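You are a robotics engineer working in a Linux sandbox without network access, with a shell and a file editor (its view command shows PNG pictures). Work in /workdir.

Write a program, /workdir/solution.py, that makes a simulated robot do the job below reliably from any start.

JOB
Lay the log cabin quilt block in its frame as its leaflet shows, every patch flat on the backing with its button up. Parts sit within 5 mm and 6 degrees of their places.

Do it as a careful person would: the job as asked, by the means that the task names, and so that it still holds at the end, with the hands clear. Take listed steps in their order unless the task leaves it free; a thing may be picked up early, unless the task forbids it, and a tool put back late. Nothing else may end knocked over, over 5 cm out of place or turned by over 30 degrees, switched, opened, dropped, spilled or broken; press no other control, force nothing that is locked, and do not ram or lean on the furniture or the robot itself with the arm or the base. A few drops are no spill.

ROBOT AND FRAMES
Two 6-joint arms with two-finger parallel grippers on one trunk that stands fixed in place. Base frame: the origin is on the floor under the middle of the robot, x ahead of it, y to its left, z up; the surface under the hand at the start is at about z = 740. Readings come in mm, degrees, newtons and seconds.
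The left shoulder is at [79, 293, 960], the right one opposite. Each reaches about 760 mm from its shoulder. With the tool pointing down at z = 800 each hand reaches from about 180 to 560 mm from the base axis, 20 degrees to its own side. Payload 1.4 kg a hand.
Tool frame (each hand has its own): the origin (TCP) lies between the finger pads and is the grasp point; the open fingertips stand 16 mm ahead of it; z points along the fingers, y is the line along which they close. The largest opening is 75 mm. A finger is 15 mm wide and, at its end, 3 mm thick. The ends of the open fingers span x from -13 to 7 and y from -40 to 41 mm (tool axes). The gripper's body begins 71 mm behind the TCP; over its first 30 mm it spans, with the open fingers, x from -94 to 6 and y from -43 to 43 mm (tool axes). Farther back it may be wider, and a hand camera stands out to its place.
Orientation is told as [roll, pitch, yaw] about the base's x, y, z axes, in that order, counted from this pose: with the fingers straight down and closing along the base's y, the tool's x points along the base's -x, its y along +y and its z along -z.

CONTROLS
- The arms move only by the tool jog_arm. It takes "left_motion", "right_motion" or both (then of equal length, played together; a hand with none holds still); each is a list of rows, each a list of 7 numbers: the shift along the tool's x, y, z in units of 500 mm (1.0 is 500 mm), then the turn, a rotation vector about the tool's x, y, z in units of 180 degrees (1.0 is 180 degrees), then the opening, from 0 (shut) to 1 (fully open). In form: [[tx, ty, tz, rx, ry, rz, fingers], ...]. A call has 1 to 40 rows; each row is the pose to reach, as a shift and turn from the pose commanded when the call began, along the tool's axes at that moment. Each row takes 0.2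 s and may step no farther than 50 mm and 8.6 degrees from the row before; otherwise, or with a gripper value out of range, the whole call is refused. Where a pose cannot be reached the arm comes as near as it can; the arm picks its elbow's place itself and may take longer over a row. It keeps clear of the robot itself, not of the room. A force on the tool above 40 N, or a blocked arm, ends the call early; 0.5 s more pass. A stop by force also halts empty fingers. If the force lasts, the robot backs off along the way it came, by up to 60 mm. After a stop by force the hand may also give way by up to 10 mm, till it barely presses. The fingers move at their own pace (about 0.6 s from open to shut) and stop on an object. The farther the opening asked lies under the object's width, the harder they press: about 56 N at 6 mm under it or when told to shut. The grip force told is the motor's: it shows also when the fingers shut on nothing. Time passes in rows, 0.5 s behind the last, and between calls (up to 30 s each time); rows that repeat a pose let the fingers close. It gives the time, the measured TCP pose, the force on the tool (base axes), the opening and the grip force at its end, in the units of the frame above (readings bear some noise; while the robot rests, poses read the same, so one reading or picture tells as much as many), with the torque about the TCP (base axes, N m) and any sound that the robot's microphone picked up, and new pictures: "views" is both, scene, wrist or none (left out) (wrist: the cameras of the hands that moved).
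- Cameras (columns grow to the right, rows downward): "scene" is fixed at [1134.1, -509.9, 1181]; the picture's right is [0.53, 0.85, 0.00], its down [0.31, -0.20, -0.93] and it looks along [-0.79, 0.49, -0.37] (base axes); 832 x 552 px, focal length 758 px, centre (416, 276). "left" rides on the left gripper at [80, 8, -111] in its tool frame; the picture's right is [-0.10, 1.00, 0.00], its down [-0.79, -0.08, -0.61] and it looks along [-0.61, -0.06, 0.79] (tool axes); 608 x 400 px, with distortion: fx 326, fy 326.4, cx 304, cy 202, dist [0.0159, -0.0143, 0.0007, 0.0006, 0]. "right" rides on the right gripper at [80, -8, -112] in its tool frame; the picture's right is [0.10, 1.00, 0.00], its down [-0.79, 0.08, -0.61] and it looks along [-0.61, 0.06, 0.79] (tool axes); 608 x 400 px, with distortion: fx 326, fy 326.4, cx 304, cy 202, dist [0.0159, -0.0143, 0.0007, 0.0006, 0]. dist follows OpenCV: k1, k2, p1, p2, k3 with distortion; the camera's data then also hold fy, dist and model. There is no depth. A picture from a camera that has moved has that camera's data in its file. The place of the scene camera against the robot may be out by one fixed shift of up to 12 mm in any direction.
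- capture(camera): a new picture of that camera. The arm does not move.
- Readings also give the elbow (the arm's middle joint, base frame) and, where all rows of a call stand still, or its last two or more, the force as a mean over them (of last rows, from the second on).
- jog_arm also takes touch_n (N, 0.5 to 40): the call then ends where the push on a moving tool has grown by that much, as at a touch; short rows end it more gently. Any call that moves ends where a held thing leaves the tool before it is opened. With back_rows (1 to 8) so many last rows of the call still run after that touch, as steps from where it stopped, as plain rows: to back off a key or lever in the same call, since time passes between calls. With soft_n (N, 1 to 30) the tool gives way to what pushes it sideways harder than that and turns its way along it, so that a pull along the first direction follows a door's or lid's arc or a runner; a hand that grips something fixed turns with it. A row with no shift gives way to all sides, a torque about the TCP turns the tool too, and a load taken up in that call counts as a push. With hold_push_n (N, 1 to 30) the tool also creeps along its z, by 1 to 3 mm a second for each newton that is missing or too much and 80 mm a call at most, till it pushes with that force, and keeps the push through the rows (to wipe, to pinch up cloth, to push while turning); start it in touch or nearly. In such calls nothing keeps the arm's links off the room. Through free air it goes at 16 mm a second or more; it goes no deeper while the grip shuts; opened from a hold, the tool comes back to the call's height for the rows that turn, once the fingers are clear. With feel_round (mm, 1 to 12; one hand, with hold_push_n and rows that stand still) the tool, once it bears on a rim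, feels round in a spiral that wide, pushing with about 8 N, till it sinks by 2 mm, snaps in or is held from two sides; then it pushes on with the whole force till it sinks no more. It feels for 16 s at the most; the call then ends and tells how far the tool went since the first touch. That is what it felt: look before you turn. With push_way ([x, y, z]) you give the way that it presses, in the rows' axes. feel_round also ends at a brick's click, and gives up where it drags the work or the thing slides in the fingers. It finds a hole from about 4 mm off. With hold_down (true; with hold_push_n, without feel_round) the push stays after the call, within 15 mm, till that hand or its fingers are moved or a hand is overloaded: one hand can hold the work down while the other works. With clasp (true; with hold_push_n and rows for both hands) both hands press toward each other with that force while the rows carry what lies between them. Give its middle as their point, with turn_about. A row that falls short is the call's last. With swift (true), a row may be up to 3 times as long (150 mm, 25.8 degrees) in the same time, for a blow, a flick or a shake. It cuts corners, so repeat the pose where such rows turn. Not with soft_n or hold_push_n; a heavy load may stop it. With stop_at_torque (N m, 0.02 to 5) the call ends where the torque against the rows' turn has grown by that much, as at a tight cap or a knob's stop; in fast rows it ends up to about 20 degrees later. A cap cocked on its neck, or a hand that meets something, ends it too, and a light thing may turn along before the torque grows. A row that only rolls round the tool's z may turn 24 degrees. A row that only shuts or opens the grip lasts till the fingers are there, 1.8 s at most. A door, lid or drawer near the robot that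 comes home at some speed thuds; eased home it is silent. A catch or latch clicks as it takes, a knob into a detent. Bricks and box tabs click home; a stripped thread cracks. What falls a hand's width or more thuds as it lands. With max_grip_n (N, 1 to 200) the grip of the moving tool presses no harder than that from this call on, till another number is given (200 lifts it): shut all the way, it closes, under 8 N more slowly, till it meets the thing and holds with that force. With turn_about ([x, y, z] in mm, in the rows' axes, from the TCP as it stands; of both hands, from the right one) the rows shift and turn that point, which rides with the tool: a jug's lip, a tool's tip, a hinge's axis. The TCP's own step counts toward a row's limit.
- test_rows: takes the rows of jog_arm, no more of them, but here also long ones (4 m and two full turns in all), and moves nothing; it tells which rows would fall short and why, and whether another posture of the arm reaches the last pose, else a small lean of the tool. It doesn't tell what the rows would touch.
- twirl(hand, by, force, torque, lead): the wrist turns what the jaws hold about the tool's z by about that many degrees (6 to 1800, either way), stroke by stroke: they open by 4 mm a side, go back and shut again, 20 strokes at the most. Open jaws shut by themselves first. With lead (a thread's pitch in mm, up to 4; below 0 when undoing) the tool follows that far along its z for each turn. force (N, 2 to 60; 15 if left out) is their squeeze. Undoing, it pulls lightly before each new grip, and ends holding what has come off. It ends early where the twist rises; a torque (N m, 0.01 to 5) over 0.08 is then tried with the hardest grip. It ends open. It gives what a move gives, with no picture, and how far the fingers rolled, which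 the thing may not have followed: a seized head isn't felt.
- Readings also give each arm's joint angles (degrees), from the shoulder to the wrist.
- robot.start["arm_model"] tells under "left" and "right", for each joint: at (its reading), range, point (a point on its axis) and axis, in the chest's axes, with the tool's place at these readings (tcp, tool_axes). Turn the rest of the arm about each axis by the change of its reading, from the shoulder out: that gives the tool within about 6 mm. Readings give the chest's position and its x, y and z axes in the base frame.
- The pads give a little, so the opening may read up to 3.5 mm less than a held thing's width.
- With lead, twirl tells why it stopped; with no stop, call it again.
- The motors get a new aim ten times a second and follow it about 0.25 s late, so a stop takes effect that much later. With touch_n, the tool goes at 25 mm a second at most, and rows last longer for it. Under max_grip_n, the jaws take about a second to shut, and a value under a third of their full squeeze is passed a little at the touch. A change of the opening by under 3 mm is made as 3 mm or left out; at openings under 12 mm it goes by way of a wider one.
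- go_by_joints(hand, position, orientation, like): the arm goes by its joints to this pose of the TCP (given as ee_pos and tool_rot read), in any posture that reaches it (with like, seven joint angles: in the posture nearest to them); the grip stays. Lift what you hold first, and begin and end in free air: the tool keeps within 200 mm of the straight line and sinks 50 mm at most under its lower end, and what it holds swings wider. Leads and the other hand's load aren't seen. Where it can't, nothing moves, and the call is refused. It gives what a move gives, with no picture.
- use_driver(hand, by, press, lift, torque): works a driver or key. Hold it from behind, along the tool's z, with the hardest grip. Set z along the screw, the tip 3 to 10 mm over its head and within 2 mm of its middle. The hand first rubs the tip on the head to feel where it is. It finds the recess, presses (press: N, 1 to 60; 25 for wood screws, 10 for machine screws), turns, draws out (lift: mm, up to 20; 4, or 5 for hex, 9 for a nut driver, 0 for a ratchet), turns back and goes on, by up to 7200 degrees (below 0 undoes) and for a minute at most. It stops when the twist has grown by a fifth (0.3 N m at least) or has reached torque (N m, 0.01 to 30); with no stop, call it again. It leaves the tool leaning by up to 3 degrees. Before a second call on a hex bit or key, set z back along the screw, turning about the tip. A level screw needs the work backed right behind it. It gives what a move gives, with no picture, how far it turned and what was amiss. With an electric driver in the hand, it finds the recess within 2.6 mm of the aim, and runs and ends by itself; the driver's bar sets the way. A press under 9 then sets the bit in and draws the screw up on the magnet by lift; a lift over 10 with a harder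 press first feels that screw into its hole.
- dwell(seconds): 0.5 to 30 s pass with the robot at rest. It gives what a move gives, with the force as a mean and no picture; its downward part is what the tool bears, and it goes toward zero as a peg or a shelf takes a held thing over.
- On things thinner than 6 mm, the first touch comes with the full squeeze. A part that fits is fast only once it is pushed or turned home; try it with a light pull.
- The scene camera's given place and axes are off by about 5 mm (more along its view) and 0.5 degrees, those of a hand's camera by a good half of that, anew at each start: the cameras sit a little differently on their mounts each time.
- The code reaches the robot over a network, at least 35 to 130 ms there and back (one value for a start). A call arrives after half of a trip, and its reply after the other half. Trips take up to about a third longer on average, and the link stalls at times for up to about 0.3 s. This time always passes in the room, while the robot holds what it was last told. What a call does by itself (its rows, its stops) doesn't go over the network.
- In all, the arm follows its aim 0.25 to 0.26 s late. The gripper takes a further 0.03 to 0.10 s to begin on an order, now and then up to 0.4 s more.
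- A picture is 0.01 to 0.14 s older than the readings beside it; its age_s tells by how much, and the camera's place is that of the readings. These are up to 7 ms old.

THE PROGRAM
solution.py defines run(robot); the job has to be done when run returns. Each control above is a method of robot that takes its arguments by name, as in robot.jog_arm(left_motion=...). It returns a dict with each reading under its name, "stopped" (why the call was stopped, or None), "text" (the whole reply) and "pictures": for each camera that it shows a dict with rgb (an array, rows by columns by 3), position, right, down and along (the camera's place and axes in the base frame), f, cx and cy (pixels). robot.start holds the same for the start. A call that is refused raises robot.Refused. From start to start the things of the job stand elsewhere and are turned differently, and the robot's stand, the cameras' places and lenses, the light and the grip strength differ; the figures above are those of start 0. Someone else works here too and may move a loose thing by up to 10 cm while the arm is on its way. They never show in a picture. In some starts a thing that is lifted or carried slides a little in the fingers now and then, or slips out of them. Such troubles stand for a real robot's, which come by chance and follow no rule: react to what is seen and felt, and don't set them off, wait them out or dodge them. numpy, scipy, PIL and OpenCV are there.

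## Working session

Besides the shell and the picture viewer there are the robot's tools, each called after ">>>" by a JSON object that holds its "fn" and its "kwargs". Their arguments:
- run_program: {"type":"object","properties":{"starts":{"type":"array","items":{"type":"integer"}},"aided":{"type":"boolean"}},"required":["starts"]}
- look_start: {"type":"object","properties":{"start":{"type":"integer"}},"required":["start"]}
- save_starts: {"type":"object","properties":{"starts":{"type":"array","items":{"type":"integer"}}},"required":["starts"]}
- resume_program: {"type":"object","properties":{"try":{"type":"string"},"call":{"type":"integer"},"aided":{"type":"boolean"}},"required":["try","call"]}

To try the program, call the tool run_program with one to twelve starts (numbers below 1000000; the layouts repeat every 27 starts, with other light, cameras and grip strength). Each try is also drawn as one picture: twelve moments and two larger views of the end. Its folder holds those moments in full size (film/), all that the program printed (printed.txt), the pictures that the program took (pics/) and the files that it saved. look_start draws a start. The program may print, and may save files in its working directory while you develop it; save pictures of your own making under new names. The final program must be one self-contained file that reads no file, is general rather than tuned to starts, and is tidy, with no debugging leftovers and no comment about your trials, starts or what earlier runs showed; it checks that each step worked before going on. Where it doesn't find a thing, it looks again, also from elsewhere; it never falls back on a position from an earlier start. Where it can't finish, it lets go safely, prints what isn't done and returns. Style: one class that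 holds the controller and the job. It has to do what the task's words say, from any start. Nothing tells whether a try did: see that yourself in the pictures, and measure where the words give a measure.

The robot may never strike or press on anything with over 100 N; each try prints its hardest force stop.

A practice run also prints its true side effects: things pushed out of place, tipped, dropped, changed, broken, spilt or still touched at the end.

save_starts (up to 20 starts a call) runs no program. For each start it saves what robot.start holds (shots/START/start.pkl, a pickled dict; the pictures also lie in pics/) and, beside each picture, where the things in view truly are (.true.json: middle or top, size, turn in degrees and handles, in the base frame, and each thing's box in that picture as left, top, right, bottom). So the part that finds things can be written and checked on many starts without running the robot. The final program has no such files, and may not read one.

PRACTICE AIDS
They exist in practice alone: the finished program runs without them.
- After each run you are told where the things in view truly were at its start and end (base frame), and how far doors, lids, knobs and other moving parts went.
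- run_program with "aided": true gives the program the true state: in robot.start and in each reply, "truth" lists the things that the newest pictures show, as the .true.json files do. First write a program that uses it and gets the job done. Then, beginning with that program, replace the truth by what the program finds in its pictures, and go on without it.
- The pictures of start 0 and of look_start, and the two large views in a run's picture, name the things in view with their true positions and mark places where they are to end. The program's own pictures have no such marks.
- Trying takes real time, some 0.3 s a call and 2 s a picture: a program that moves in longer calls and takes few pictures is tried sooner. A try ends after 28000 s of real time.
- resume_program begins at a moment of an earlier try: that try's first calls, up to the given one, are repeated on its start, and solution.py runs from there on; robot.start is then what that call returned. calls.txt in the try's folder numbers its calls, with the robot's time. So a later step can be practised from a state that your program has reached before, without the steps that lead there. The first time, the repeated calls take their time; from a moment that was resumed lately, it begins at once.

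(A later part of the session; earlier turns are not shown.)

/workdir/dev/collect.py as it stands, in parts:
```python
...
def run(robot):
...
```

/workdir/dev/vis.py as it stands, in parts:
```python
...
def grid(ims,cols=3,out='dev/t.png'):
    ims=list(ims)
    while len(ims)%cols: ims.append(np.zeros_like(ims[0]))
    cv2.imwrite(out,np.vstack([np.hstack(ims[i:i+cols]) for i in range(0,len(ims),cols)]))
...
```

```bash
cd /workdir; cat dev/part3.py; cat dev/debug.py dev/build.py; cat dev/t_plan.py
```

```text
    # ---- Looking for things

    def survey(self):
        """Find the leaflet, calibrate both hands and map the table, the frame and the patches."""
        start = self.robot.start
        first = [self.make_view(start["pictures"][hand.name], hand) for hand in self.hands]
        found = [self.search_leaflet(view) for view in [self.make_view(start["pictures"]["scene"])] + first]
        spot, score = max(found, key=lambda result: result[1])
        if score > 0.33:
            self.leaflet = planar(spot[0], spot[1], TABLE, spot[2])
        for hand in self.hands:
            self.jog(hand, self.line(hand, hand.command, raised(hand.command, 5)))
        rounds = ([(640, -110), (480, -200), (250, -200), (250, -20), (400, -20)],
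                  [(240, 230), (400, 140), (580, 70)])
        for hand, points, view in zip(self.hands, rounds, first):
            views = []
            for point in points:
                pose = self.view_from(hand, point, 270)
                if pose is not None:
                    self.travel(hand, pose, FULL_OPENING)
                    views.append(self.snapshot(hand))
            self.calibrate(hand, [view] + views)
            for view in views:
                self.observe(view, [thing for thing in self.things() if thing.pose is None])
            for view in views:
                self.map_table(self.develop(view))
        for thing in self.things():
            if thing.pose is None:
                self.find(thing)
            self.paint(self.bare, self.footprint(thing, margin=22), 1)

    def things(self):
        return [self.frame] + self.patches

    def find(self, thing, hand=None):
        """Look for a thing where it was, then round about, then all over the table."""
        sweep = [(x, y) for x in (230, 370, 510, 650) for y in (-260, -90, 80, 250)]
        if thing.pose is None:
            spots = [(point, 230, turn) for turn in (40, -40) for point in sweep]
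        else:
            place = thing.pose[:2, 3]
            spots = [(place, 270, 0), (place, 230, 60), (place, 230, -60)]
            spots += [(point, 230, 0) for point in sorted(sweep, key=lambda point: norm(point - place))]
        for point, height, turn in spots:
            for hand in sorted(self.hands, key=lambda hand: norm(hand.base[:2] - point) + 150 * hand.parked):
                pose = self.view_from(hand, point, height, turn)
                if pose is not None:
                    self.travel(hand, pose, FULL_OPENING)
                    if self.look(hand, thing):
                        return
                    break
        raise LookupError(f"the {thing.name} is nowhere to be seen")

    # ---- Planning

    @staticmethod
    def grips(point, yaws, tilts):
        """Tool poses, in a thing's axes, whose fingertips hold an upright at this point and end level with it."""
        yaws, tilts = (grid.ravel() for grid in np.meshgrid(yaws, tilts))
        poses, lean = tool_poses(np.zeros(3), yaws, tilts), np.radians(tilts)
        pads = np.column_stack([np.clip(tilts / 10, -4, 4), 0 * lean - 1, 0 * lean + 11])
        poses[:, :3, 3] = point - np.einsum("nij,nj->ni", poses[:, :3, :3], pads)
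        poses[:, 2, 3] = point[2] + 16 * np.cos(lean) + 7 * abs(np.sin(lean))
        return poses, yaws, tilts

    def reach_cost(self, hand, poses, margin):
        return self.strain(hand, poses, margin) + self.strain(hand, raised(poses, HOVER), margin)

    def button_grips(self, hand, patch, margin):
        """The ways for the hand to take the patch by its button: tool poses in its axes, their tilts and costs."""
        grips, yaws, tilts = self.grips(np.array([0, 0, 1.5]), np.arange(0, 360, 10), np.arange(-30, 46, 5))
        costs = self.reach_cost(hand, patch.pose @ grips, margin) + (tilts / 22) ** 2
        costs += 0.3 * np.cos(np.radians(yaws)) ** 2 * (patch.length > 60)
        usable = np.isfinite(costs)
        return grips[usable], tilts[usable], costs[usable]

    def plan_lay(self, patch, margin):
        """The best (hand, grip, cell) to carry the patch straight into its cell, if there is any."""
        best = (np.inf, None)
        for hand in self.hands:
            grips, tilts, costs = self.button_grips(hand, patch, margin)
            grips, costs = grips[abs(tilts) <= 30], costs[abs(tilts) <= 30] + 0.4 * hand.parked
            for flip in range(0, 360, patch.period) if len(grips) else ():
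                cell = patch.cell @ planar(yaw=flip)
                poses = [self.frame.pose @ pose @ grips for pose in self.way_in(patch, cell)]
                total = costs + self.reach_cost(hand, poses[0], margin) + self.strain(hand, poses[-1], margin)
                if total.min() < best[0]:
                    best = (total.min(), (hand, grips[total.argmin()], cell))
        return best[1]

    def plan_aside(self, patch, place, keep_clear):
        """A (hand, grip, pose) that puts the patch on free table, from where it can be laid in a frame at place."""
        free = self.paint(self.open_table(), keep_clear, 0)
        for other in self.things():
            if other is not patch:
                self.paint(free, self.footprint(other, margin=6), 0)
        layers, options = self.layers(place), []
        for yaw in range(0, patch.period, 30):
            outline = self.footprint(patch, planar(yaw=yaw), 12) / MAP_CELL
            kernel = cv2.fillConvexPoly(np.zeros((51, 51), np.uint8), np.int32(np.round(outline + 25)), 1)
            cells = np.argwhere(cv2.erode(free, kernel, borderValue=0)[::4, ::4])[:, ::-1] * 4
            for point in MAP_CORNER + cells * MAP_CELL:
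                reach = min(abs(norm(point - hand.base[:2]) - 380) for hand in layers)
                options.append((norm(point - patch.pose[:2, 3]) / 300 + (reach / 110) ** 4, *point, yaw))
        choices = {hand.name: self.button_grips(hand, patch, 6) for hand in self.hands}
        best, tried = (np.inf, None), 0
        for cost, x, y, yaw in sorted(options):
            if cost > best[0] or (tried > 60 and best[1]):
                break
            for hand in self.hands:
                grips, _, costs = choices[hand.name]
                if not len(grips) or norm((x, y) - hand.base[:2]) > 660 or x < 240:
                    continue
                tried += 1
                for flip in range(0, 360, patch.period):
                    pose = planar(x, y, TABLE + THICK, yaw + flip)
                    total = cost + costs + 0.4 * hand.parked + self.reach_cost(hand, pose @ grips, 15)
                    if total.min() < best[0]:
                        best = (total.min(), (hand, grips[total.argmin()], pose))
        if not best[1]:
            raise RuntimeError(f"there is no way to move the {patch.name} patch aside")
        return best[1]

    def layers(self, place, spare=0.0):
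        """The hands that can lay every patch in a frame at this pose."""
        if place[0, 3] < 330 - spare:
            return []
        if self.leaflet is not None:
            x, y = (inv(self.leaflet) @ place)[:2, 3]
            if np.hypot(max(abs(x) - LEAFLET_HALF, 0), max(-y, y - LEAFLET_DEPTH, 0)) < 160 - spare:
                return []
        return [hand for hand in self.hands if 300 - spare < norm(place[:2, 3] - hand.base[:2]) < 468 + spare]

    def plan_draw(self, place, margin):
        """The best (hand, grip) to draw the frame by its rim to this pose, if there is any."""
        middle, best = (RIM_IN + RIM_OUT) / 2, (np.inf, None)
        holds = [(planar(yaw=turn) @ planar(along, side * middle), tilt)
                 for turn in range(0, 360, 90) for side in (-1, 1) for along in (-58, -30, 0) for tilt in range(0, 51, 5)]
        grips = np.array([hold @ self.grips(np.array([0, 0, 3.0]), [0], [tilt])[0][0] for hold, tilt in holds])
        tilts = np.array([tilt for _, tilt in holds])
        for hand in self.hands:
            costs = self.reach_cost(hand, self.frame.pose @ grips, margin) + (tilts / 28) ** 4 + 0.4 * hand.parked
            costs = costs + self.reach_cost(hand, place @ grips, 15)
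            for index in np.argsort(costs)[:8]:
                way = self.line(hand, self.frame.pose @ grips[index], place @ grips[index])
                if costs[index] < best[0] and self.slack(hand, way).min() > 0:
                    best = (costs[index], (hand, grips[index]))
        return best[1]

    def corridor(self, place, margin):
        return np.vstack([self.footprint(self.frame, pose, margin) for pose in (self.frame.pose, place)])

    def in_the_way(self, place, margin):
        """The loose patches that the frame would meet on its way to this pose."""
        shift = place[:2, 3] - self.frame.pose[:2, 3]
        ahead = self.corridor(place, margin) + margin * shift / (norm(shift) + 1e-9)
        return [patch for patch in self.patches if patch.in_frame is None and self.overlap(self.footprint(patch), ahead)]

    def plan_place(self):
        """Where to draw the frame so that it can be filled and few patches have to be moved first."""
        frame, options = self.frame.pose, []
        table = self.paint(self.open_table(), self.footprint(self.frame, margin=12), 1)
        handy = {(hand.name, patch.name): (abs(self.button_grips(hand, patch, 15)[1]) <= 25).any()
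                 for hand in self.hands for patch in self.patches}
        for x, y, turn in np.mgrid[330:600:15, -330:331:15, -30:31:15].reshape(3, -1).T:
            place = planar(x, y, frame[2, 3], heading(frame) + turn)
            layers = self.layers(place)
            if not layers or (self.paint(0 * table, self.corridor(place, 0), 1) > table).any():
                continue
            blocking = [patch.name for patch in self.in_the_way(place, 12)]
            moves = sum(patch.name in blocking or not any(handy[hand.name, patch.name] for hand in layers)
                        for patch in self.patches if patch.in_frame is None)
            reach = min(norm(place[:2, 3] - hand.base[:2]) for hand in layers)
            options.append((moves + reach / 70 + gap(frame, place)[0] / 250 + abs(turn) / 40, x, y, turn))
        for margin in (8, -10):
            for _, x, y, turn in sorted(options)[:150]:
                place = planar(x, y, frame[2, 3], heading(frame) + turn)
                if self.plan_draw(place, margin):
                    return place
        raise RuntimeError("there is no way to draw the frame within reach")

    # ---- Handling

    def expect(self, hand, thing):
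        """Look at a thing that ought to be under the hand; if it is not, find it and give up this step."""
        if not self.look(hand, thing):
            self.lost = thing
            raise RuntimeError(f"the {thing.name} was not where expected")

    def take_hold(self, hand, thing, grip, opening, heights):
        """Come down on a thing, guided by the camera, and shut the fingers on it."""
        self.travel(hand, raised(thing.pose @ grip, HOVER), opening)
        self.expect(hand, thing)
        for height in heights:
            for _ in range(3):
                goal = raised(thing.pose @ grip, height)
                if self.slack(hand, self.corrected(hand, goal, -1)) < -1:
                    raise RuntimeError(f"the {thing.name} is out of this grip's reach")
                rise = self.true_pose(hand)[2, 3] - goal[2, 3]
                if norm((self.true_pose(hand) - goal)[:2, 3]) > 4 and rise > 8:
                    self.shift(hand, raised(goal, rise), 16)
                self.settle(hand, goal, 1.5, 3)
                seen = self.look(hand, thing)
                if not seen or gap(self.true_pose(hand), raised(thing.pose @ grip, height))[0] < 2.5 + height / 5:
                    break
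        self.set_fingers(hand, 0.0)
        if not 8 < hand.opening < 19:
            raise RuntimeError(f"the fingers missed the {thing.name}")

    def pick(self, hand, patch, grip):
        self.take_hold(hand, patch, grip, BUTTON_OPENING, (18, 0))
        hand.load, hand.grip = patch, inv(self.true_pose(hand)) @ patch.pose
        hand.grip[1, 3] += -1 - carry(hand.grip, (0, 0, 5))[1]
        patch.in_frame = None
        self.jog(hand, self.line(hand, hand.command, raised(hand.command, HOVER), 10))
        self.check_load(hand)

    def check_load(self, hand, *wanted):
        """Look at the carried patch and at the wanted things; raises if the patch is gone from the fingers."""
        seen = self.look(hand, hand.load, *wanted) or self.look(hand, hand.load, *wanted)
        if hand.opening < 8:
            raise RuntimeError(f"the {hand.load.name} patch slipped from the fingers")
        return seen

    def let_go(self, hand, opening=26.0):
        """Open the fingers with the hand at ease, and rise."""
        patch, hand.load = hand.load, None
        if patch:
            pose = self.true_pose(hand) @ hand.grip
            self.record(patch, level(pose, self.floor_under(pose) + THICK), hand.looked)
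        self.set_fingers(hand, opening)
        hand.command = rigid(hand.command[:3, :3], np.r_[hand.reading[:2, 3], hand.command[2, 3]])
        self.jog(hand, self.line(hand, hand.command, raised(hand.command, HOVER), 10))

    def set_aside(self, patch, place, keep_clear):
        hand, grip, pose = self.plan_aside(patch, place, keep_clear)
        self.pick(hand, patch, grip)
        self.travel(hand, raised(pose, HOVER) @ inv(hand.grip))
        self.check_load(hand)
        self.settle(hand, raised(pose, 6) @ inv(hand.grip), 2.5, 2)
        self.shift(hand, raised(pose, -3) @ inv(hand.grip), 4)
        self.let_go(hand)
        self.expect(hand, patch)

    def bring_frame(self):
        """Clear a way for the frame and draw it within reach."""
        place = self.plan_place()
        for _ in self.patches:
            blocking = self.in_the_way(place, 10)
            if not blocking:
                break
            nearest = min(blocking, key=lambda patch: patch.pose[0, 3])
            self.set_aside(nearest, place, self.corridor(place, 22))
        plan = self.plan_draw(place, 8) or self.plan_draw(place, -10)
        if not plan:
            raise RuntimeError("the frame's rim is out of reach")
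        hand, grip = plan
        before = self.frame.pose
        self.take_hold(hand, self.frame, grip, 44.0, (22, 0))
        if gap(before, self.frame.pose)[0] > 35 and self.in_the_way(place, 0):
            raise RuntimeError("the frame is no longer where its way was cleared")
        goal = self.corrected(hand, place @ inv(self.frame.pose) @ self.true_pose(hand), -1)
        self.record(self.frame, place, None)
        self.jog(hand, self.line(hand, hand.command, goal, 12))
        self.settle(hand, self.corrected(hand, goal), 6, 2)
        self.let_go(hand, 44.0)
        self.find(self.frame)
        for patch in self.patches:
            self.paint(self.bare, self.footprint(patch, margin=10), 1)

    def way_in(self, patch, cell):
        """The poses, in the frame's axes, through which a patch goes into its cell.

        It comes down a little outside and slides in against those laid before. One that goes next to the rim dips its
        inner edge first, so that it pushes them together while its outer edge glides off the rim.
        """
        column, row = cell[:2, 3] / PITCH
        inward = -np.round([column * (abs(column) > abs(row)), row * (abs(row) >= abs(column)), 0])
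        inward = inward / max(norm(inward), 1)
        if max(abs(column), abs(row)) < 2:
            outside = planar(*inward * -5) @ cell
            return [raised(outside, THICK + 5), raised(outside, 2), raised(cell, 2), cell]
        dipped = rigid(twist(np.r_[0, 0, 0, np.cross((0, 0, 1), inward) * 8])[:3, :3] @ cell[:3, :3], cell[:3, 3])
        return [raised(planar(*inward * out) @ dipped, height)
                for out, height in ((-2, THICK + 6), (-2, RIM_TOP - 5), (7, RIM_TOP - 5))] + [planar(*inward * 2) @ cell]

    def load_in_frame(self, hand):
        return inv(self.frame.pose) @ self.true_pose(hand) @ hand.grip

    def lay(self, hand, patch, grip, cell):
        self.pick(hand, patch, grip)
        way = self.way_in(patch, cell)

        def tool(pose):
            return self.frame.pose @ pose @ inv(hand.grip)

        self.travel(hand, tool(raised(way[0], HOVER - THICK - 8)))
        if not self.check_load(hand, self.frame):
            raise RuntimeError("the frame was not where expected")
        self.settle(hand, tool(raised(way[0], 16)), 2.5, 2)
        for attempt in range(3):
            for _ in range(4):
                self.settle(hand, tool(way[0]), 0.7)
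                self.check_load(hand, self.frame)
                distance, angle = gap(self.load_in_frame(hand), way[0])
                if distance < 1.2 and angle < 1.2:
                    break
            if abs(cell[:2, 3]).max() < 1.5 * PITCH:
                self.settle(hand, tool(way[1]), 1.2, 2)
                self.settle(hand, tool(way[2]), 0.7, 3)
                self.shift(hand, tool(raised(way[3], -3)), 3)
            else:
                here = hand.reading
                bias, turn = hand.command[:3, 3] - here[:3, 3], hand.command[:3, :3] @ here[:3, :3].T
                for pose in way[1:-1] + [raised(way[-1], -4)]:
                    goal = self.corrected(hand, tool(pose), -1)
                    self.jog(hand, self.line(hand, hand.command, rigid(turn @ goal[:3, :3], goal[:3, 3] + bias), 2.5))
                    self.probe(hand)
            self.check_load(hand, self.frame)
            off = untwist(inv(cell) @ self.load_in_frame(hand))
            if off[2] < 3.5:
                break
            self.jog(hand, self.line(hand, hand.command, raised(hand.command, 18), 6))
        self.let_go(hand)
        self.look(hand, self.frame, patch)

    def probe(self, hand):
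        pass

    # ---- The job

    def misplacement(self, patch):
        """How far the patch is from its cell, in mm and degrees."""
        if patch.in_frame is None:
            return np.inf, np.inf
        off = inv(patch.cell) @ patch.in_frame
        return norm(off[:2, 3]), abs(wrap(heading(off), patch.period))

    def is_laid(self, patch):
        distance, angle = self.misplacement(patch)
        return distance < 6 and angle < 8

    def step(self):
        """Do the next thing that the block needs; tells whether it is finished."""
        if self.lost:
            self.find(self.lost)
            self.lost = None
        waiting = [patch for patch in self.patches if not self.is_laid(patch)]
        if not waiting:
            return True
        if not self.layers(self.frame.pose, 25):
            self.bring_frame()
            return False
        patch = waiting[0]
        plan = self.plan_lay(patch, 10) or self.plan_lay(patch, 3)
        if plan:
            self.lay(plan[0], patch, *plan[1:])
        else:
            self.set_aside(patch, self.frame.pose, self.footprint(self.frame, margin=10))
        return False

    def recover(self):
        """After a step that failed: put down what a hand holds, and rise."""
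        for hand in self.hands:
            if hand.load:
                self.lost = hand.load
                if hand.opening > 8:
                    pose = self.true_pose(hand) @ hand.grip
                    self.shift(hand, level(pose, self.floor_under(pose) + THICK - 2) @ inv(hand.grip))
            if hand.load or hand.reading[2, 3] < TABLE + THICK + 40:
                self.let_go(hand, 32.0)

    def do_job(self):
        self.lost = None
        self.survey()
        for _ in range(24):
            try:
                if self.step():
                    break
            except RuntimeError as trouble:
                print(f"Trying again: {trouble}.")
                self.recover()
        for hand in self.hands:
            self.park(hand)


def run(robot):
    QuiltLayer(robot).do_job()
import pickle, time, traceback, inspect
np.set_printoptions(precision=1, suppress=True, linewidth=200)


class Tap:
    def __init__(s, robot):
        s.r, s.start, s.Refused, s.log, s.clock = robot, robot.start, robot.Refused, [], 0

    def __getattr__(s, name):
        def call(**kw):
            reply = getattr(s.r, name)(**kw)
            s.clock = reply.get("clock", s.clock)
            keep = {k: v for k, v in reply.items() if k != "text" or reply.get("stopped") or "out of reach" in v}
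            keep["pictures"] = {c: {**p, "rgb": cv2.imencode(".png", p["rgb"])[1]} for c, p in reply.get("pictures", {}).items()}
            s.log.append((name, kw, keep))
            return reply
        return call


class Debug(QuiltLayer):
    out = []

    def say(s, *a):
        s.out.append(f"{len(s.robot.log)} " + " ".join(str(x) for x in a))

    def observe(s, view, wanted=()):
        t = time.time(); seen = super().observe(view, wanted); h = view.hand; tool = view.camera @ inv(h.mount)
        line = f"look {h.name[0]} {tool[:3, 3].round().astype(int)} e{h.error} op{view.opening} " + ",".join(x.name[:2] for x in seen)
        if h.load:
            rel = untwist(inv(h.load.cell) @ inv(s.frame.pose) @ tool @ h.grip @ planar(yaw=h.load.period * round((heading(s.frame.pose @ h.load.cell) - heading(tool @ h.grip)) / h.load.period)))
            line += f" held{h.grip[:3, 3]} cell{rel if norm(rel[:2]) < 40 else ''}"
        for w in wanted if len(wanted) < 3 else ():
            if w.pose is not None and not h.load:
                line += f" {w.name}@{(inv(tool) @ w.pose)[:3, 3]}" if w is not s.frame else f" frame{w.pose[:2, 3]} {heading(w.pose):.1f}"
        s.say(line, f"{time.time() - t:.1f}s")
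        return seen

    def block(s):
        s.say("block", " ".join(f"{p.name[:2]}{np.r_[(p.in_frame - p.cell)[:2, 3], wrap(heading(p.in_frame) - heading(p.cell), p.period)]}" for p in s.patches if p.in_frame is not None))

    def lay(s, hand, patch, *a):
        s.say("LAY", patch.name, hand.name, f"tilt {np.degrees(np.arccos(-a[0][2, 2])):.0f} yaw {heading(a[0]):.0f}")
        super().lay(hand, patch, *a); s.block()

    def set_aside(s, patch, *a):
        s.say("ASIDE", patch.name); super().set_aside(patch, *a)

    def plan_place(s):
        p = super().plan_place(); s.say("PLACE", p[:2, 3], heading(p)); return p

    def survey(s):
        super().survey(); s.say("MAP", [(t.name[:2], *t.pose[:2, 3].round().astype(int).tolist(), round(heading(t.pose))) for t in s.things()])

    def recover(s):
        s.say("RECOVER", traceback.format_exc().strip().split("\n")[-1]); super().recover()

    def probe(s, hand):
        s.look(hand, s.frame)


def run(robot):
    tap = Tap(robot); q = Debug(tap); t = time.time()
    try:
        q.do_job()
    except Exception:
        q.say(traceback.format_exc()); print(traceback.format_exc()[-600:])
    finally:
        open("trace.txt", "w").write("\n".join(q.out) + "\n")
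        pickle.dump((robot.start, tap.log), open("log.pkl", "wb"))
        print(len(tap.log), "calls", round(time.time() - t), "s")
import base64,sys,textwrap,os
D=os.path.dirname(os.path.abspath(__file__))
def blob(f): return '"""\n'+'\n'.join(textwrap.wrap(base64.b64encode(open(f'{D}/{f}','rb').read()).decode(),120))+'\n"""'
def source(parts):
    s=''.join(open(f'{D}/{p}').read() for p in parts if os.path.exists(f'{D}/{p}'))
    return s+f'\n\n# The nine prints side by side at 1 mm a pixel, as a JPEG picture.\nPRINTS = {blob("prints.jpg")}\n\n# The face of the leaflet at 8 mm a pixel, as a JPEG picture.\nLEAFLET = {blob("leaflet.jpg")}\n'
def load():
    open(f'{D}/_sol.py','w').write(source(['part1.py','part2.py','part3.py'])); import importlib; sys.path.insert(0,D); return importlib.import_module('_sol')
if __name__=='__main__':
    s=source(['part1.py','part2.py','part3.py'])
    for extra in sys.argv[1:]: s+='\n\n'+open(f'{D}/{extra}').read()
    compile(s,'solution.py','exec'); open(f'{D}/../solution.py','w').write(s); print(len(s.split('\n')),'lines')
import sys,time; sys.path.insert(0,'dev')
import build; S=build.load()
from vis import *
from types import SimpleNamespace as NS
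np.set_printoptions(precision=0,suppress=True,linewidth=200)
def world(s):
    d=pickle.load(open(f'shots/{s}/start.pkl','rb')); t=truth(s); rob=NS(start=d); q=S.QuiltLayer(rob)
    for p,x in zip(q.patches,[x for x in t if 'patch' in x['name']]): p.pose=S.planar(*x['centre'][:2],753,x['yaw']+90)
    f=[x for x in t if 'frame' in x['name']][0]; q.frame.pose=S.planar(*f['centre'][:2],746,f['yaw'])
    sp,sc=q.search_leaflet(q.make_view(d['pictures']['scene'])); q.leaflet=S.planar(sp[0],sp[1],740,sp[2])
    q.paint(q.bare,np.array([(165,-345),(800,-345),(800,450),(165,450)]),1)
    def jog(hand,poses,opening=None,**k):
        hand.command=hand.reading=poses[-1]; q.rows+=len(poses)
    q.jog=jog; q.rows=0
    return q
if __name__=='__main__':
  for s in map(int,sys.argv[1:]) if sys.argv[1:] else range(27):
    if s==3: continue
    t0=time.time(); q=world(s); out=[]
    def go(h,a,b):
        q.travel(h,S.raised(a,S.HOVER)); q.travel(h,S.raised(b,S.HOVER))
    def aside(p,place,keep):
        h,g,pose=q.plan_aside(p,place,keep); go(h,p.pose@g,pose@g); p.pose=pose; out.append(f'[{p.name[:2]}{h.name[0]}{np.degrees(np.arccos(-g[2,2])):.0f}]')
    try:
        for h,pts in zip(q.hands,([(640,-110),(480,-200),(250,-200),(250,-20),(400,-20)],[(240,230),(400,140),(580,70)])):
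            for pt in pts:
                v=q.view_from(h,pt,270)
                if v is None: out.append(f'noview{pt}')
                else: q.travel(h,v)
        if not q.layers(q.frame.pose,25):
            place=q.plan_place(); out.append(str(place[:2,3]))
            for _ in range(9):
                b=q.in_the_way(place,10)
                if not b: break
                aside(min(b,key=lambda p:p.pose[0,3]),place,q.corridor(place,22))
            h,g=q.plan_draw(place,8) or q.plan_draw(place,-10); go(h,q.frame.pose@g,place@g); out.append(f'F{h.name[0]}{np.degrees(np.arccos(-g[2,2])):.0f}'); q.frame.pose=place
        for p in q.patches:
            for _ in range(3):
                pl=q.plan_lay(p,10) or q.plan_lay(p,3)
                if pl: break
                aside(p,q.frame.pose,q.footprint(q.frame,margin=10))
            h,g,c=pl; go(h,p.pose@g,q.frame.pose@c@g); p.pose=q.frame.pose@c; p.in_frame=c; out.append(f'{h.name[0]}{np.degrees(np.arccos(-g[2,2])):.0f}')
    except Exception as e: out.append(repr(e))
    print(s,*out,q.rows,f'{time.time()-t0:.0f}s',flush=True)
```

View /workdir/start0/pics/000_scene.png

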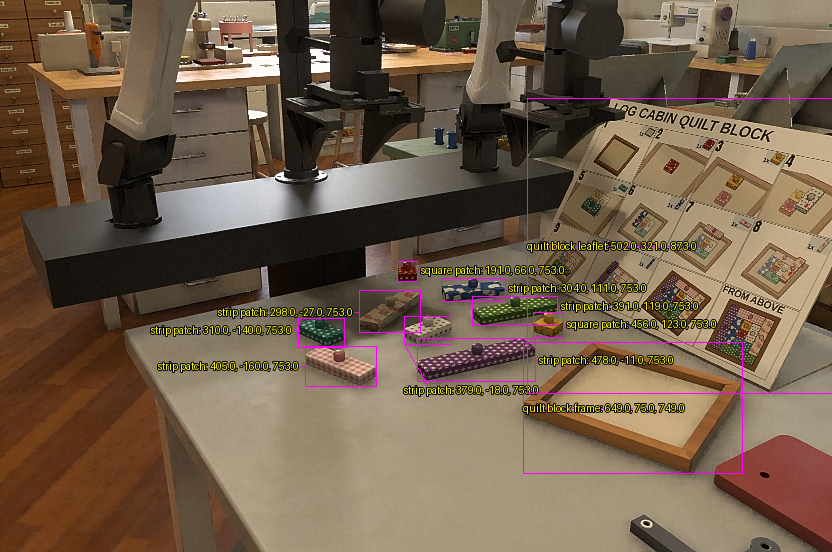

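```bash
cd /workdir; sed -n 305,328p dev/part1.py; ls; ls runs; ls start0/pics; ls shots/0 shots/0/pics; cat shots/0/pics/000_scene.true.json | head -c 2500
```

```text
    def print_evidence(self, view, item, coarseness):
        """The slopes and misses that tell how the patch must move for its print to match the picture."""
        patch, eye = item.thing, carry(inv(item.pose), view.camera[:3, 3])
        model, area, plain = self.appearance(patch, eye, item.alone and patch.length == PITCH)
        points = lattice(area.shape[1] / 2, area.shape[0] / 2)
        image, seen = self.sample(view, carry(item.pose, points), item.free)
        seen *= area * plain
        inner = cv2.erode(seen, np.ones((3, 3), np.uint8)) > 0
        item.share, item.score = seen.sum() / (area * plain).sum(), 0.0
        if inner.sum() < 60:
            return np.zeros((0, 6)), np.zeros(0)
        sigma, pixel = 0.4 * coarseness + 0.3, norm(eye) / view.focal[0]
        found, wanted = contrast(image, seen, sigma), contrast(model, seen, np.hypot(sigma, 0.9 * pixel))
        agree, power = (found * wanted).sum(), (wanted ** 2).sum()
        tint = norm(chroma(image[inner].mean(0)) - chroma(model[inner].mean(0)))
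        item.score = agree / np.sqrt(power * (found ** 2).sum() + 1e-9) - max(0, tint - 0.2)
        gain, rays = max(agree / power, 0.3), (points[inner] - eye)[:, None]
        down, right = (-gain * slope[inner] for slope in np.gradient(wanted, axis=(0, 1)))
        shifts = np.dstack([right, down, -(right * rays[..., 0] + down * rays[..., 1]) / rays[..., 2]])
        slopes = np.dstack([shifts, np.radians(np.cross(points[inner][:, None], shifts))])
        misses = (found - gain * wanted)[inner]
        size = (misses ** 2).mean(1, keepdims=True)
        weights = 1 / np.sqrt(15 * (size + 2 * size.mean()) / 3 + 1e-6)
dev
pics
runs
shots
solution.py
start0
002_start1
004_start3
005_start0
006_start0
007_start0
008_start0
009_start17
009_start20
009_start23
000_left.json
000_left.png
000_right.json
000_right.png
000_scene.json
000_scene.png
shots/0:
pics
start.pkl

shots/0/pics:
000_left.json
000_left.png
000_left.true.json
000_right.json
000_right.png
000_right.true.json
000_scene.json
000_scene.png
000_scene.true.json
{"time_s": 0.0, "things": [{"name": "quilt block frame", "centre": [649.0, 75.0, 749.0], "size": [179.0, 179.0, 18.0], "yaw": 22.0, "tilt": 0, "foot_top_z": [740.0, 758.0], "box": [523, 342, 742, 473]}, {"name": "square patch", "centre": [191.0, 66.0, 753.0], "size": [30.0, 30.0, 26.0], "yaw": -28.0, "tilt": 0, "foot_top_z": [740.0, 766.0], "box": [397, 261, 417, 281]}, {"name": "square patch", "centre": [456.0, 123.0, 753.0], "size": [30.0, 30.0, 26.0], "yaw": 19.0, "tilt": 0, "foot_top_z": [740.0, 766.0], "box": [533, 312, 563, 337]}, {"name": "strip patch", "centre": [379.0, -18.0, 753.0], "size": [30.0, 60.0, 26.0], "yaw": 10.0, "tilt": 0, "foot_top_z": [740.0, 766.0], "box": [404, 316, 451, 344]}, {"name": "strip patch", "centre": [310.0, -140.0, 753.0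], "size": [30.0, 60.0, 26.0], "yaw": 104.0, "tilt": 0, "foot_top_z": [740.0, 766.0], "box": [298, 318, 344, 347]}, {"name": "strip patch", "centre": [304.0, 111.0, 753.0], "size": [30.0, 90.0, 26.0], "yaw": -20.0, "tilt": 0, "foot_top_z": [740.0, 766.0], "box": [441, 278, 505, 301]}, {"name": "strip patch", "centre": [405.0, -160.0, 753.0], "size": [30.0, 90.0, 26.0], "yaw": -69.0, "tilt": 0, "foot_top_z": [740.0, 766.0], "box": [305, 346, 376, 386]}, {"name": "strip patch", "centre": [298.0, -27.0, 753.0], "size": [30.0, 120.0, 26.0], "yaw": 29.0, "tilt": 0, "foot_top_z": [740.0, 766.0], "box": [359, 290, 420, 332]}, {"name": "strip patch", "centre": [391.0, 119.0, 753.0], "size": [30.0, 120.0, 26.0], "yaw": -10.0, "tilt": 0, "foot_top_z": [740.0, 766.0], "box": [472, 296, 557, 325]}, {"name": "strip patch", "centre": [478.0, -11.0, 753.0], "size": [30.0, 150.0, 26.0], "yaw": -8.0, "tilt": 0, "foot_top_z": [740.0, 766.0], "box": [417, 338, 535, 381]}, {"name": "quilt block leaflet", "centre": [502.0, 321.0, 873.0], "size": [420.0, 193.0, 265.0], "yaw": 0.0, "tilt": 0, "foot_top_z": [740.0, 1005.0], "box": [527, 98, 832, 393]}]}
```

```bash
cd /workdir; python dev/build.py debug.py; cat dev/vis.py
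```

```text
1404 lines
import numpy as np,cv2,pickle,json
def cam(p):
    R=np.array([p['right'],p['down'],p['along']],float); u,_,vt=np.linalg.svd(R); R=u@vt
    K=np.array([[p['f'],0,p['cx']],[0,p.get('fy',p['f']),p['cy']],[0,0,1.]])
    return R,np.array(p['position'],float),K,np.array(p.get('dist',np.zeros(5)),float)
def proj(c,P):
    R,t,K,d=c
    return cv2.projectPoints((np.asarray(P,float).reshape(-1,3)-t)@R.T,np.zeros(3),np.zeros(3),K,d)[0][:,0]
def rect(x,z,sx=None,sy=None):
    a=np.radians(x['yaw']); ex=np.array([np.cos(a),np.sin(a),0]); ey=np.array([-np.sin(a),np.cos(a),0])
    c=np.array([*x['centre'][:2],z]); sx=sx or x['size'][0]; sy=sy or x['size'][1]
    return np.array([c+i*sx/2*ex+j*sy/2*ey for i,j in((1,1),(-1,1),(-1,-1),(1,-1))])
def overlay(p,things,c=None):
    im=p['rgb'][...,::-1].copy(); c=c or cam(p)
    for x in things:
        if 'patch' in x['name'] or 'frame' in x['name']:
            P=rect(x,752 if 'patch' in x['name'] else 758)
            if ((P-c[1])@c[0][2]).min()>30 and np.abs(proj(c,P)).max()<900:
                cv2.polylines(im,[np.int32(proj(c,P)*16)],True,(0,255,255),1,cv2.LINE_AA,4)
    return im
def grid(ims,cols=3,out='dev/t.png'):
    ims=list(ims)
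    while len(ims)%cols: ims.append(np.zeros_like(ims[0]))
    cv2.imwrite(out,np.vstack([np.hstack(ims[i:i+cols]) for i in range(0,len(ims),cols)]))
def truth(s):
    seen={}
    for c in ('scene','left','right'):
        for x in json.load(open(f'shots/{s}/pics/000_{c}.true.json'))['things']: seen[(x['name'],tuple(x['centre']))]=x
    return list(seen.values())
```

>>> {"fn": "run_program", "kwargs": {"starts": [23], "aided": true}}

```text
start 23: the program ran to its end; ended at 356 s after 176 calls; force stops 0; side effects: none; picture: runs/010_start23/film.png
truly, at the start (base frame, mm): quilt block frame middle [397.0, -129.0, 749.0], turned 132.0 degrees; square patch middle [267.0, 60.0, 753.0], turned 173.0 degrees; square patch middle [562.0, -199.0, 753.0], turned -152.0 degrees; strip patch middle [469.0, 232.0, 753.0], turned -160.0 degrees; strip patch middle [580.0, 277.0, 753.0], turned -78.0 degrees; strip patch middle [334.0, 272.0, 753.0], turned 95.0 degrees; strip patch middle [417.0, 47.0, 753.0], turned -90.0 degrees; strip patch middle [596.0, 175.0, 753.0], turned -26.0 degrees; strip patch middle [472.0, 111.0, 753.0], turned 96.0 degrees; strip patch middle [575.0, 54.0, 753.0], turned -93.0 degrees; thread guide bar middle [458.0, -370.0, 746.0], turned -90.0 degrees; cone stand base middle [587.0, -385.0, 748.0], turned -90.0 degrees; mast thumb nut middle [445.0, -495.0, 747.0], turned -90.0 degrees; spool pin middle [490.0, -550.0, 796.0], turned -90.0 degrees; spool pin middle [535.0, -550.0, 796.0], turned -90.0 degrees
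truly, at the end (base frame, mm): quilt block frame middle [397.0, -129.0, 749.0], turned 132.0 degrees; square patch middle [407.0, -129.0, 761.0], turned 43.0 degrees; square patch middle [378.0, -113.0, 766.0], turned 38.0 degrees; strip patch middle [419.0, -97.0, 761.0], turned -134.0 degrees; strip patch middle [580.0, 277.0, 753.0], turned -78.0 degrees; strip patch middle [334.0, 272.0, 753.0], turned 95.0 degrees; strip patch middle [417.0, 47.0, 753.0], turned -90.0 degrees; strip patch middle [596.0, 175.0, 753.0], turned -26.0 degrees; strip patch middle [472.0, 111.0, 753.0], turned 96.0 degrees; strip patch middle [575.0, 54.0, 753.0], turned -93.0 degrees; quilt block leaflet middle [794.0, 89.0, 873.0], turned -88.0 degrees; thread guide bar middle [458.0, -370.0, 746.0], turned -90.0 degrees; spool pin middle [490.0, -550.0, 796.0], turned -90.0 degrees; mast thumb nut middle [445.0, -495.0, 747.0], turned -90.0 degrees; spool pin middle [535.0, -550.0, 796.0], turned -90.0 degrees; cone stand base middle [587.0, -385.0, 748.0], turned -90.0 degrees
Trying again: the frame was not where expected.
Trying again: the frame was not where expected.
Trying again: the frame was not where expected.
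Traceback (most recent call last):
  File "solution.py", line 1397, in run
    q.do_job()
    ~~~~~~~~^^
  File "solution.py", line 1207, in do_job
    if self.step():
       ~~~~~~~~~^^
  File "solution.py", line 1175, in step
    self.find(self.lost)
    ~~~~~~~~~^^^^^^^^^^^
  File "solution.py", line 881, in find
    raise LookupError(f"the {thing.name} is nowhere to be seen")
LookupError: the yellow is nowhere to be seen

176 calls 251 s
```

```bash
cd /workdir; cat runs/010_start23/trace.txt | cut -c1-220 | head -90
```

```text
13 look r [ 500 -144  933] e[ 0.5 -2.5 -1. ] op75.0 ye,cr,pu 4.6s
13 look r [ 443 -200  900] e[ 0.9 -2.5 -1.1] op75.0 ye,pi,gr,fr 3.4s
13 look r [ 254 -186  880] e[ 0.9 -2.5 -1.1] op75.0  1.6s
13 look r [240 -19 890] e[ 3.2 -3.4 -0.2] op75.0 re 1.2s
13 look r [365 -35 902] e[ 2.9 -3.7 -0.6] op75.0 re,pi 1.6s
20 look l [246 219 883] e[0. 0. 0.] op75.0  1.2s
20 look l [377 141 899] e[2.7 1.4 0.9] op75.0 re,wh,te,pi,gr 2.1s
20 look l [475 106 928] e[0.4 1.6 1.4] op75.0 gr 1.0s
23 look r [ 236 -235  839] e[ 2.9 -3.7 -0.6] op75.0  0.5s
25 look r [226 -64 842] e[ 2.9 -3.7 -0.6] op75.0  0.4s
27 look r [219  85 846] e[-1.8 -3.6 -0.4] op75.0 re 0.9s
30 look l [256 254 837] e[3.2 0.4 0.6] op75.0 re,bl blue@[-101.   -11.2   53.1] 0.7s
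30 MAP [('fr', 400, -128, 39), ('re', 273, 57, -96), ('ye', 559, -204, 116), ('wh', 460, 231, 112), ('te', 573, 279, 13), ('bl', 332, 273, -173), ('pi', 417, 44, 2), ('cr', 607, 174, 63), ('gr', 473, 107, -172), ('pu', 5
30 LAY red right tilt 0 yaw 10
33 look r [271  57 822] e[ 0.7 -3.5 -0.8] op31.9 re,pi red@[-1.5  6.9 69. ] 0.7s
37 look r [263  59 787] e[-0.2 -3.6 -0.8] op31.9 re,pi red@[-0.2 -0.  33.8] 0.1s
39 look r [262  58 772] e[ 0.1 -3.6 -0.9] op31.9 re red@[-0.8 -1.4 19.1] 0.0s
42 look r [261  56 813] e[-0.1 -3.6 -1. ] op12.3 pi held[-0.3 -1.  18.7] cell 0.1s
43 look r [261  56 813] e[-0.4 -3.6 -1. ] op12.3 pi held[-0.3 -1.  18.7] cell 0.1s
46 look r [ 400 -126  821] e[-0.2 -3.4 -1.2] op12.3 fr held[-0.3 -1.  18.7] cell[ 3.7  1.3 43.5 -0.   0.2  0.5] 0.3s
47 look r [ 400 -126  821] e[-0.2 -3.4 -1.2] op12.3 fr held[-0.3 -1.  18.7] cell[ 3.6  1.3 43.5 -0.   0.1  0.5] 0.1s
47 RECOVER RuntimeError: the frame was not where expected
52 look r [ 374 -128  896] e[ 2.2 -3.3 -1.6] op74.5 re red@[-34.5 -11.6 134.7] 0.5s
52 LAY yellow right tilt 5 yaw -30
55 look r [ 559 -206  816] e[-2.6 -3.1 -1.7] op32.0 ye yellow@[-1.9  4.9 63.1] 0.2s
59 look r [ 564 -202  787] e[-1.8 -3.1 -1.3] op32.0 ye yellow@[-1.1 -0.2 34.2] 0.0s
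62 look r [ 565 -201  772] e[-0.7 -3.3 -1.2] op32.0 ye yellow@[-1.  -1.8 19.1] 0.0s
65 look r [ 559 -200  809] e[-0.7 -3.3 -1.2] op12.5  held[-0.9 -1.  18.7] cell 0.1s
66 look r [ 559 -200  809] e[-0.7 -3.3 -1.2] op12.5  held[-0.9 -1.  18.7] cell 0.1s
69 look r [ 372 -104  828] e[ 2.7 -3.1 -1.6] op12.5 re,fr held[-0.9 -1.  18.7] cell[ 1.6  3.  49.9  0.3 -0.7 -0.5] 0.6s
70 look r [ 372 -104  828] e[ 2.8 -3.1 -1.7] op12.5 re,fr held[-0.9 -1.  18.7] cell[ 1.4  3.1 49.9  0.3 -0.8 -0.5] 0.3s
70 RECOVER RuntimeError: the frame was not where expected
75 look r [ 349 -105  888] e[ 0.3 -3.  -1.8] op74.9 ye yellow@[-37.4 -14.1 125.7] 0.3s
75 LAY white left tilt 20 yaw 10
78 look l [459 234 819] e[-0.1  1.3  0.6] op31.9 wh,te,cr white@[13.2  3.7 65. ] 0.9s
82 look l [469 231 790] e[-0.5  1.3  0.6] op31.9 wh,te,cr white@[12.7 -1.2 34.4] 0.6s
84 look l [469 232 773] e[-0.7  1.2  0.5] op31.9 wh,te,cr white@[ 6.4 -1.1 18.7] 0.6s
87 look l [464 234 812] e[-0.5  1.5  0.7] op12.3 wh,te,pi,cr held[ 6.2 -0.7 17.7] cell 0.6s
89 look l [409 -96 821] e[-5.   2.3  1.6] op12.3 wh,re,ye,fr held[ 6.5 -1.  17. ] cell[ 6.5 -9.4 44.3  0.5  0.3 -5.1] 0.3s
94 look l [ 410 -103  795] e[-5.6  2.1  1.6] op12.3 wh,re,ye,fr held[ 6.6 -1.  16.8] cell[ 1.1 -5.9 17.6  0.3 -0.2 -0.5] 0.1s
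99 look l [ 408 -103  792] e[-5.8  2.3  1.7] op12.3 wh,re,fr held[ 6.6 -1.  16.7] cell[ 0.  -4.3 14.8 -0.2 -0.5 -0.1] 0.1s
103 look l [ 409 -103  796] e[-5.7  2.2  1.7] op12.3 wh,re,ye,fr held[ 6.6 -1.  16.7] cell[ 2.9 -3.9 18.9  0.3 -0.  -0.2] 0.1s
106 look l [ 412 -104  796] e[-5.4  2.2  1.6] op12.3 wh,re,ye,fr held[ 6.6 -1.1 16.8] cell[-0.3 -4.3 18.9  0.   0.2 -0.1] 0.1s
113 look l [ 410 -107  780] e[-5.6  2.3  1.7] op12.3 wh,re,fr held[ 6.7 -1.  16.6] cell[-4.1 -4.4  2.8 -0.2  0.2  0.3] 0.1s
116 look l [ 405 -104  809] e[-6.   2.3  1.9] op26.4 re,ye,wh,fr frame[ 394.1 -139.9] 43.4 white@[ 9.1 -0.9 49.9] 0.2s
116 block re[3.9 1.1 0.5] ye[3.7 7.3 0.5] wh[ 4.6 -3.5  1.2]
116 LAY yellow right tilt 0 yaw 130
119 look r [ 369 -111  832] e[ 2.5 -2.4 -1.6] op32.5 ye yellow@[-10.1  -5.7  72.9] 0.6s
123 look r [ 375 -101  794] e[ 2.5 -2.4 -1.6] op32.5  yellow@[ 0.1 -0.3 35.1] 0.2s
127 look r [ 375 -100  778] e[ 2.5 -2.4 -1.6] op32.5  yellow@[ 1.2  0.2 19.4] 0.2s
130 look r [ 369 -105  815] e[ 2.5 -2.4 -1.6] op12.3  held[-0.2 -1.  19.7] cell[ 6.1 11.3 36.6  0.1  1.1 -2.7] 0.1s
131 look r [ 369 -105  815] e[ 2.5 -2.4 -1.6] op12.3  held[-0.2 -1.  19.7] cell[ 6.1 11.3 36.6  0.1  1.1 -2.7] 0.1s
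133 look r [ 368 -114  822] e[ 2.1 -3.3 -1. ] op12.3 re,wh,fr held[-0.2 -1.  19.7] cell[-7.9  0.1 43.6 -0.8  1.   4. ] 0.4s
134 look r [ 368 -114  822] e[ 1.9 -3.4 -0.9] op12.3 re,wh,fr held[-0.2 -1.  19.7] cell[-7.8  0.3 43.5 -0.9  1.1  4. ] 0.2s
134 RECOVER RuntimeError: the frame was not where expected
139 look r [ 346 -116  893] e[ 1.9 -3.4 -0.9] op75.0  yellow@[-34.6 -11.  131.3] 0.3s
141 look r [ 359 -102  845] e[ 2.2 -2.9 -0.3] op75.0 re,wh,fr yellow@[-8.6 -9.1 86.7] 0.4s
143 look r [ 388 -110  838] e[-1.7 -3.  -1.4] op75.0 pi yellow@[ -4.1 -15.6  80.2] 0.5s
145 look r [366 -80 849] e[-1.7 -3.  -1.4] op75.0  yellow@[  2.8 -30.8  91.4] 0.4s
147 look r [ 452 -102  876] e[ 1.  -3.  -1.2] op75.0 pi yellow@[100.6  24.  101.7] 0.3s
149 look r [237 -64 841] e[ 1.  -3.  -1.2] op75.0  yellow@[ -66.3 -133.1   64.3] 0.3s
151 look r [ 373 -246  848] e[ 1.  -3.  -1.2] op75.0  yellow@[-26.9 130.3  85.5] 0.3s
153 look r [337  59 866] e[ 0.  -3.7 -0.8] op75.0 pi yellow@[ 125.4 -132.8   98.3] 0.8s
155 look r [ 489 -250  862] e[ 0.  -3.7 -0.8] op75.0  yellow@[110.  144.4 102.1] 0.1s
157 look r [ 251 -245  841] e[ 0.  -3.7 -0.8] op75.0  yellow@[-162.3   98.4   25.9] 0.1s
159 look r [421  20 899] e[ 1.9 -3.6 -0.7] op75.0 pi,gr yellow@[169.4 -69.9  87.2] 0.6s
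161 look r [216  78 853] e[-0.  -3.4 -1.1] op75.0 pi yellow@[ 107.8 -217.1  101.6] 0.3s
163 look r [ 547 -113  896] e[-0.  -3.4 -1.1] op75.0  yellow@[207.3  58.9  69.6] 0.1s
165 look r [ 544 -256  890] e[-0.  -3.4 -1.1] op75.0  yellow@[202.  151.6  67.4] 0.1s
167 look r [484 -13 917] e[ 2.  -3.6 -0.9] op75.0 gr,pu yellow@[212.2 -22.3  61.3] 0.6s
170 look l [369 242 852] e[2.5 0.8 0.8] op75.0 bl,pi yellow@[ -67.6 -352.1   91.1] 1.0s
172 look l [486 240 853] e[1.2 1.  0.8] op75.0 te,cr,gr yellow@[  79.5 -367.7   91.8] 1.3s
174 look l [248 237 834] e[1.2 1.  0.8] op75.0  yellow@[-225.7 -305.8   -2.5] 0.8s
176 look l [544 247 890] e[-0.2  1.4  1.4] op75.0 te,cr yellow@[ 178.5 -378.7   74.1] 0.9s
176 Traceback (most recent call last):
  File "solution.py", line 1397, in run
    q.do_job()
    ~~~~~~~~^^
  File "solution.py", line 1207, in do_job
    if self.step():
       ~~~~~~~~~^^
  File "solution.py", line 1175, in step
    self.find(self.lost)
    ~~~~~~~~~^^^^^^^^^^^
  File "solution.py", line 881, in find
    raise LookupError(f"the {thing.name} is nowhere to be seen")
LookupError: the yellow is nowhere to be seen
```

View /workdir/runs/010_start23/film.png

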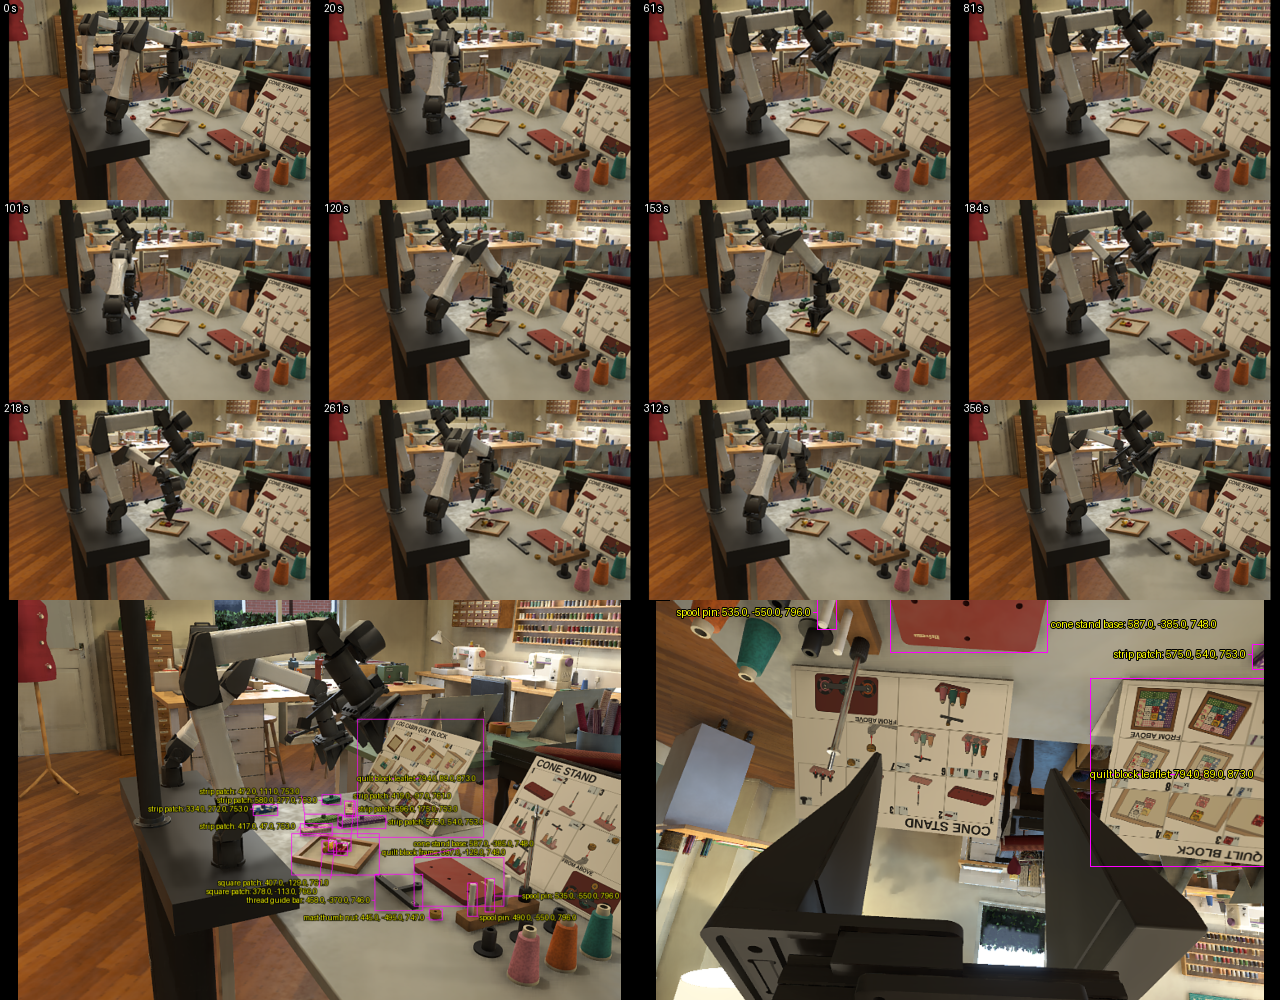

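```bash
cd /workdir; cat > dev/show.py <<'EOF'
import sys,pickle,numpy as np,cv2,glob
sys.path.insert(0,'/workdir/dev')
from vis import grid
def load(run):
    d=glob.glob(f'/workdir/runs/{run}*')[0] if not run.startswith('/') else run
    return pickle.load(open(d+'/log.pkl','rb'))
def pic(log,n):
    p=list(log[n-1][2]['pictures'].values())[0]; return {**p,'rgb':cv2.imdecode(p['rgb'],1)}
if __name__=='__main__':
    start,log=load(sys.argv[1]); ims=[]
    for n in map(int,sys.argv[2:]):
        im=pic(log,n)['rgb'][...,::-1].copy(); cv2.putText(im,str(n),(5,20),0,0.7,(0,255,255),2); ims.append(im)
    grid(ims,3 if len(ims)>4 else 2,'/workdir/dev/t.png')
EOF
python dev/show.py 010 37 39 42 46 69 87 106 113 116
```

```text
(no output)
```

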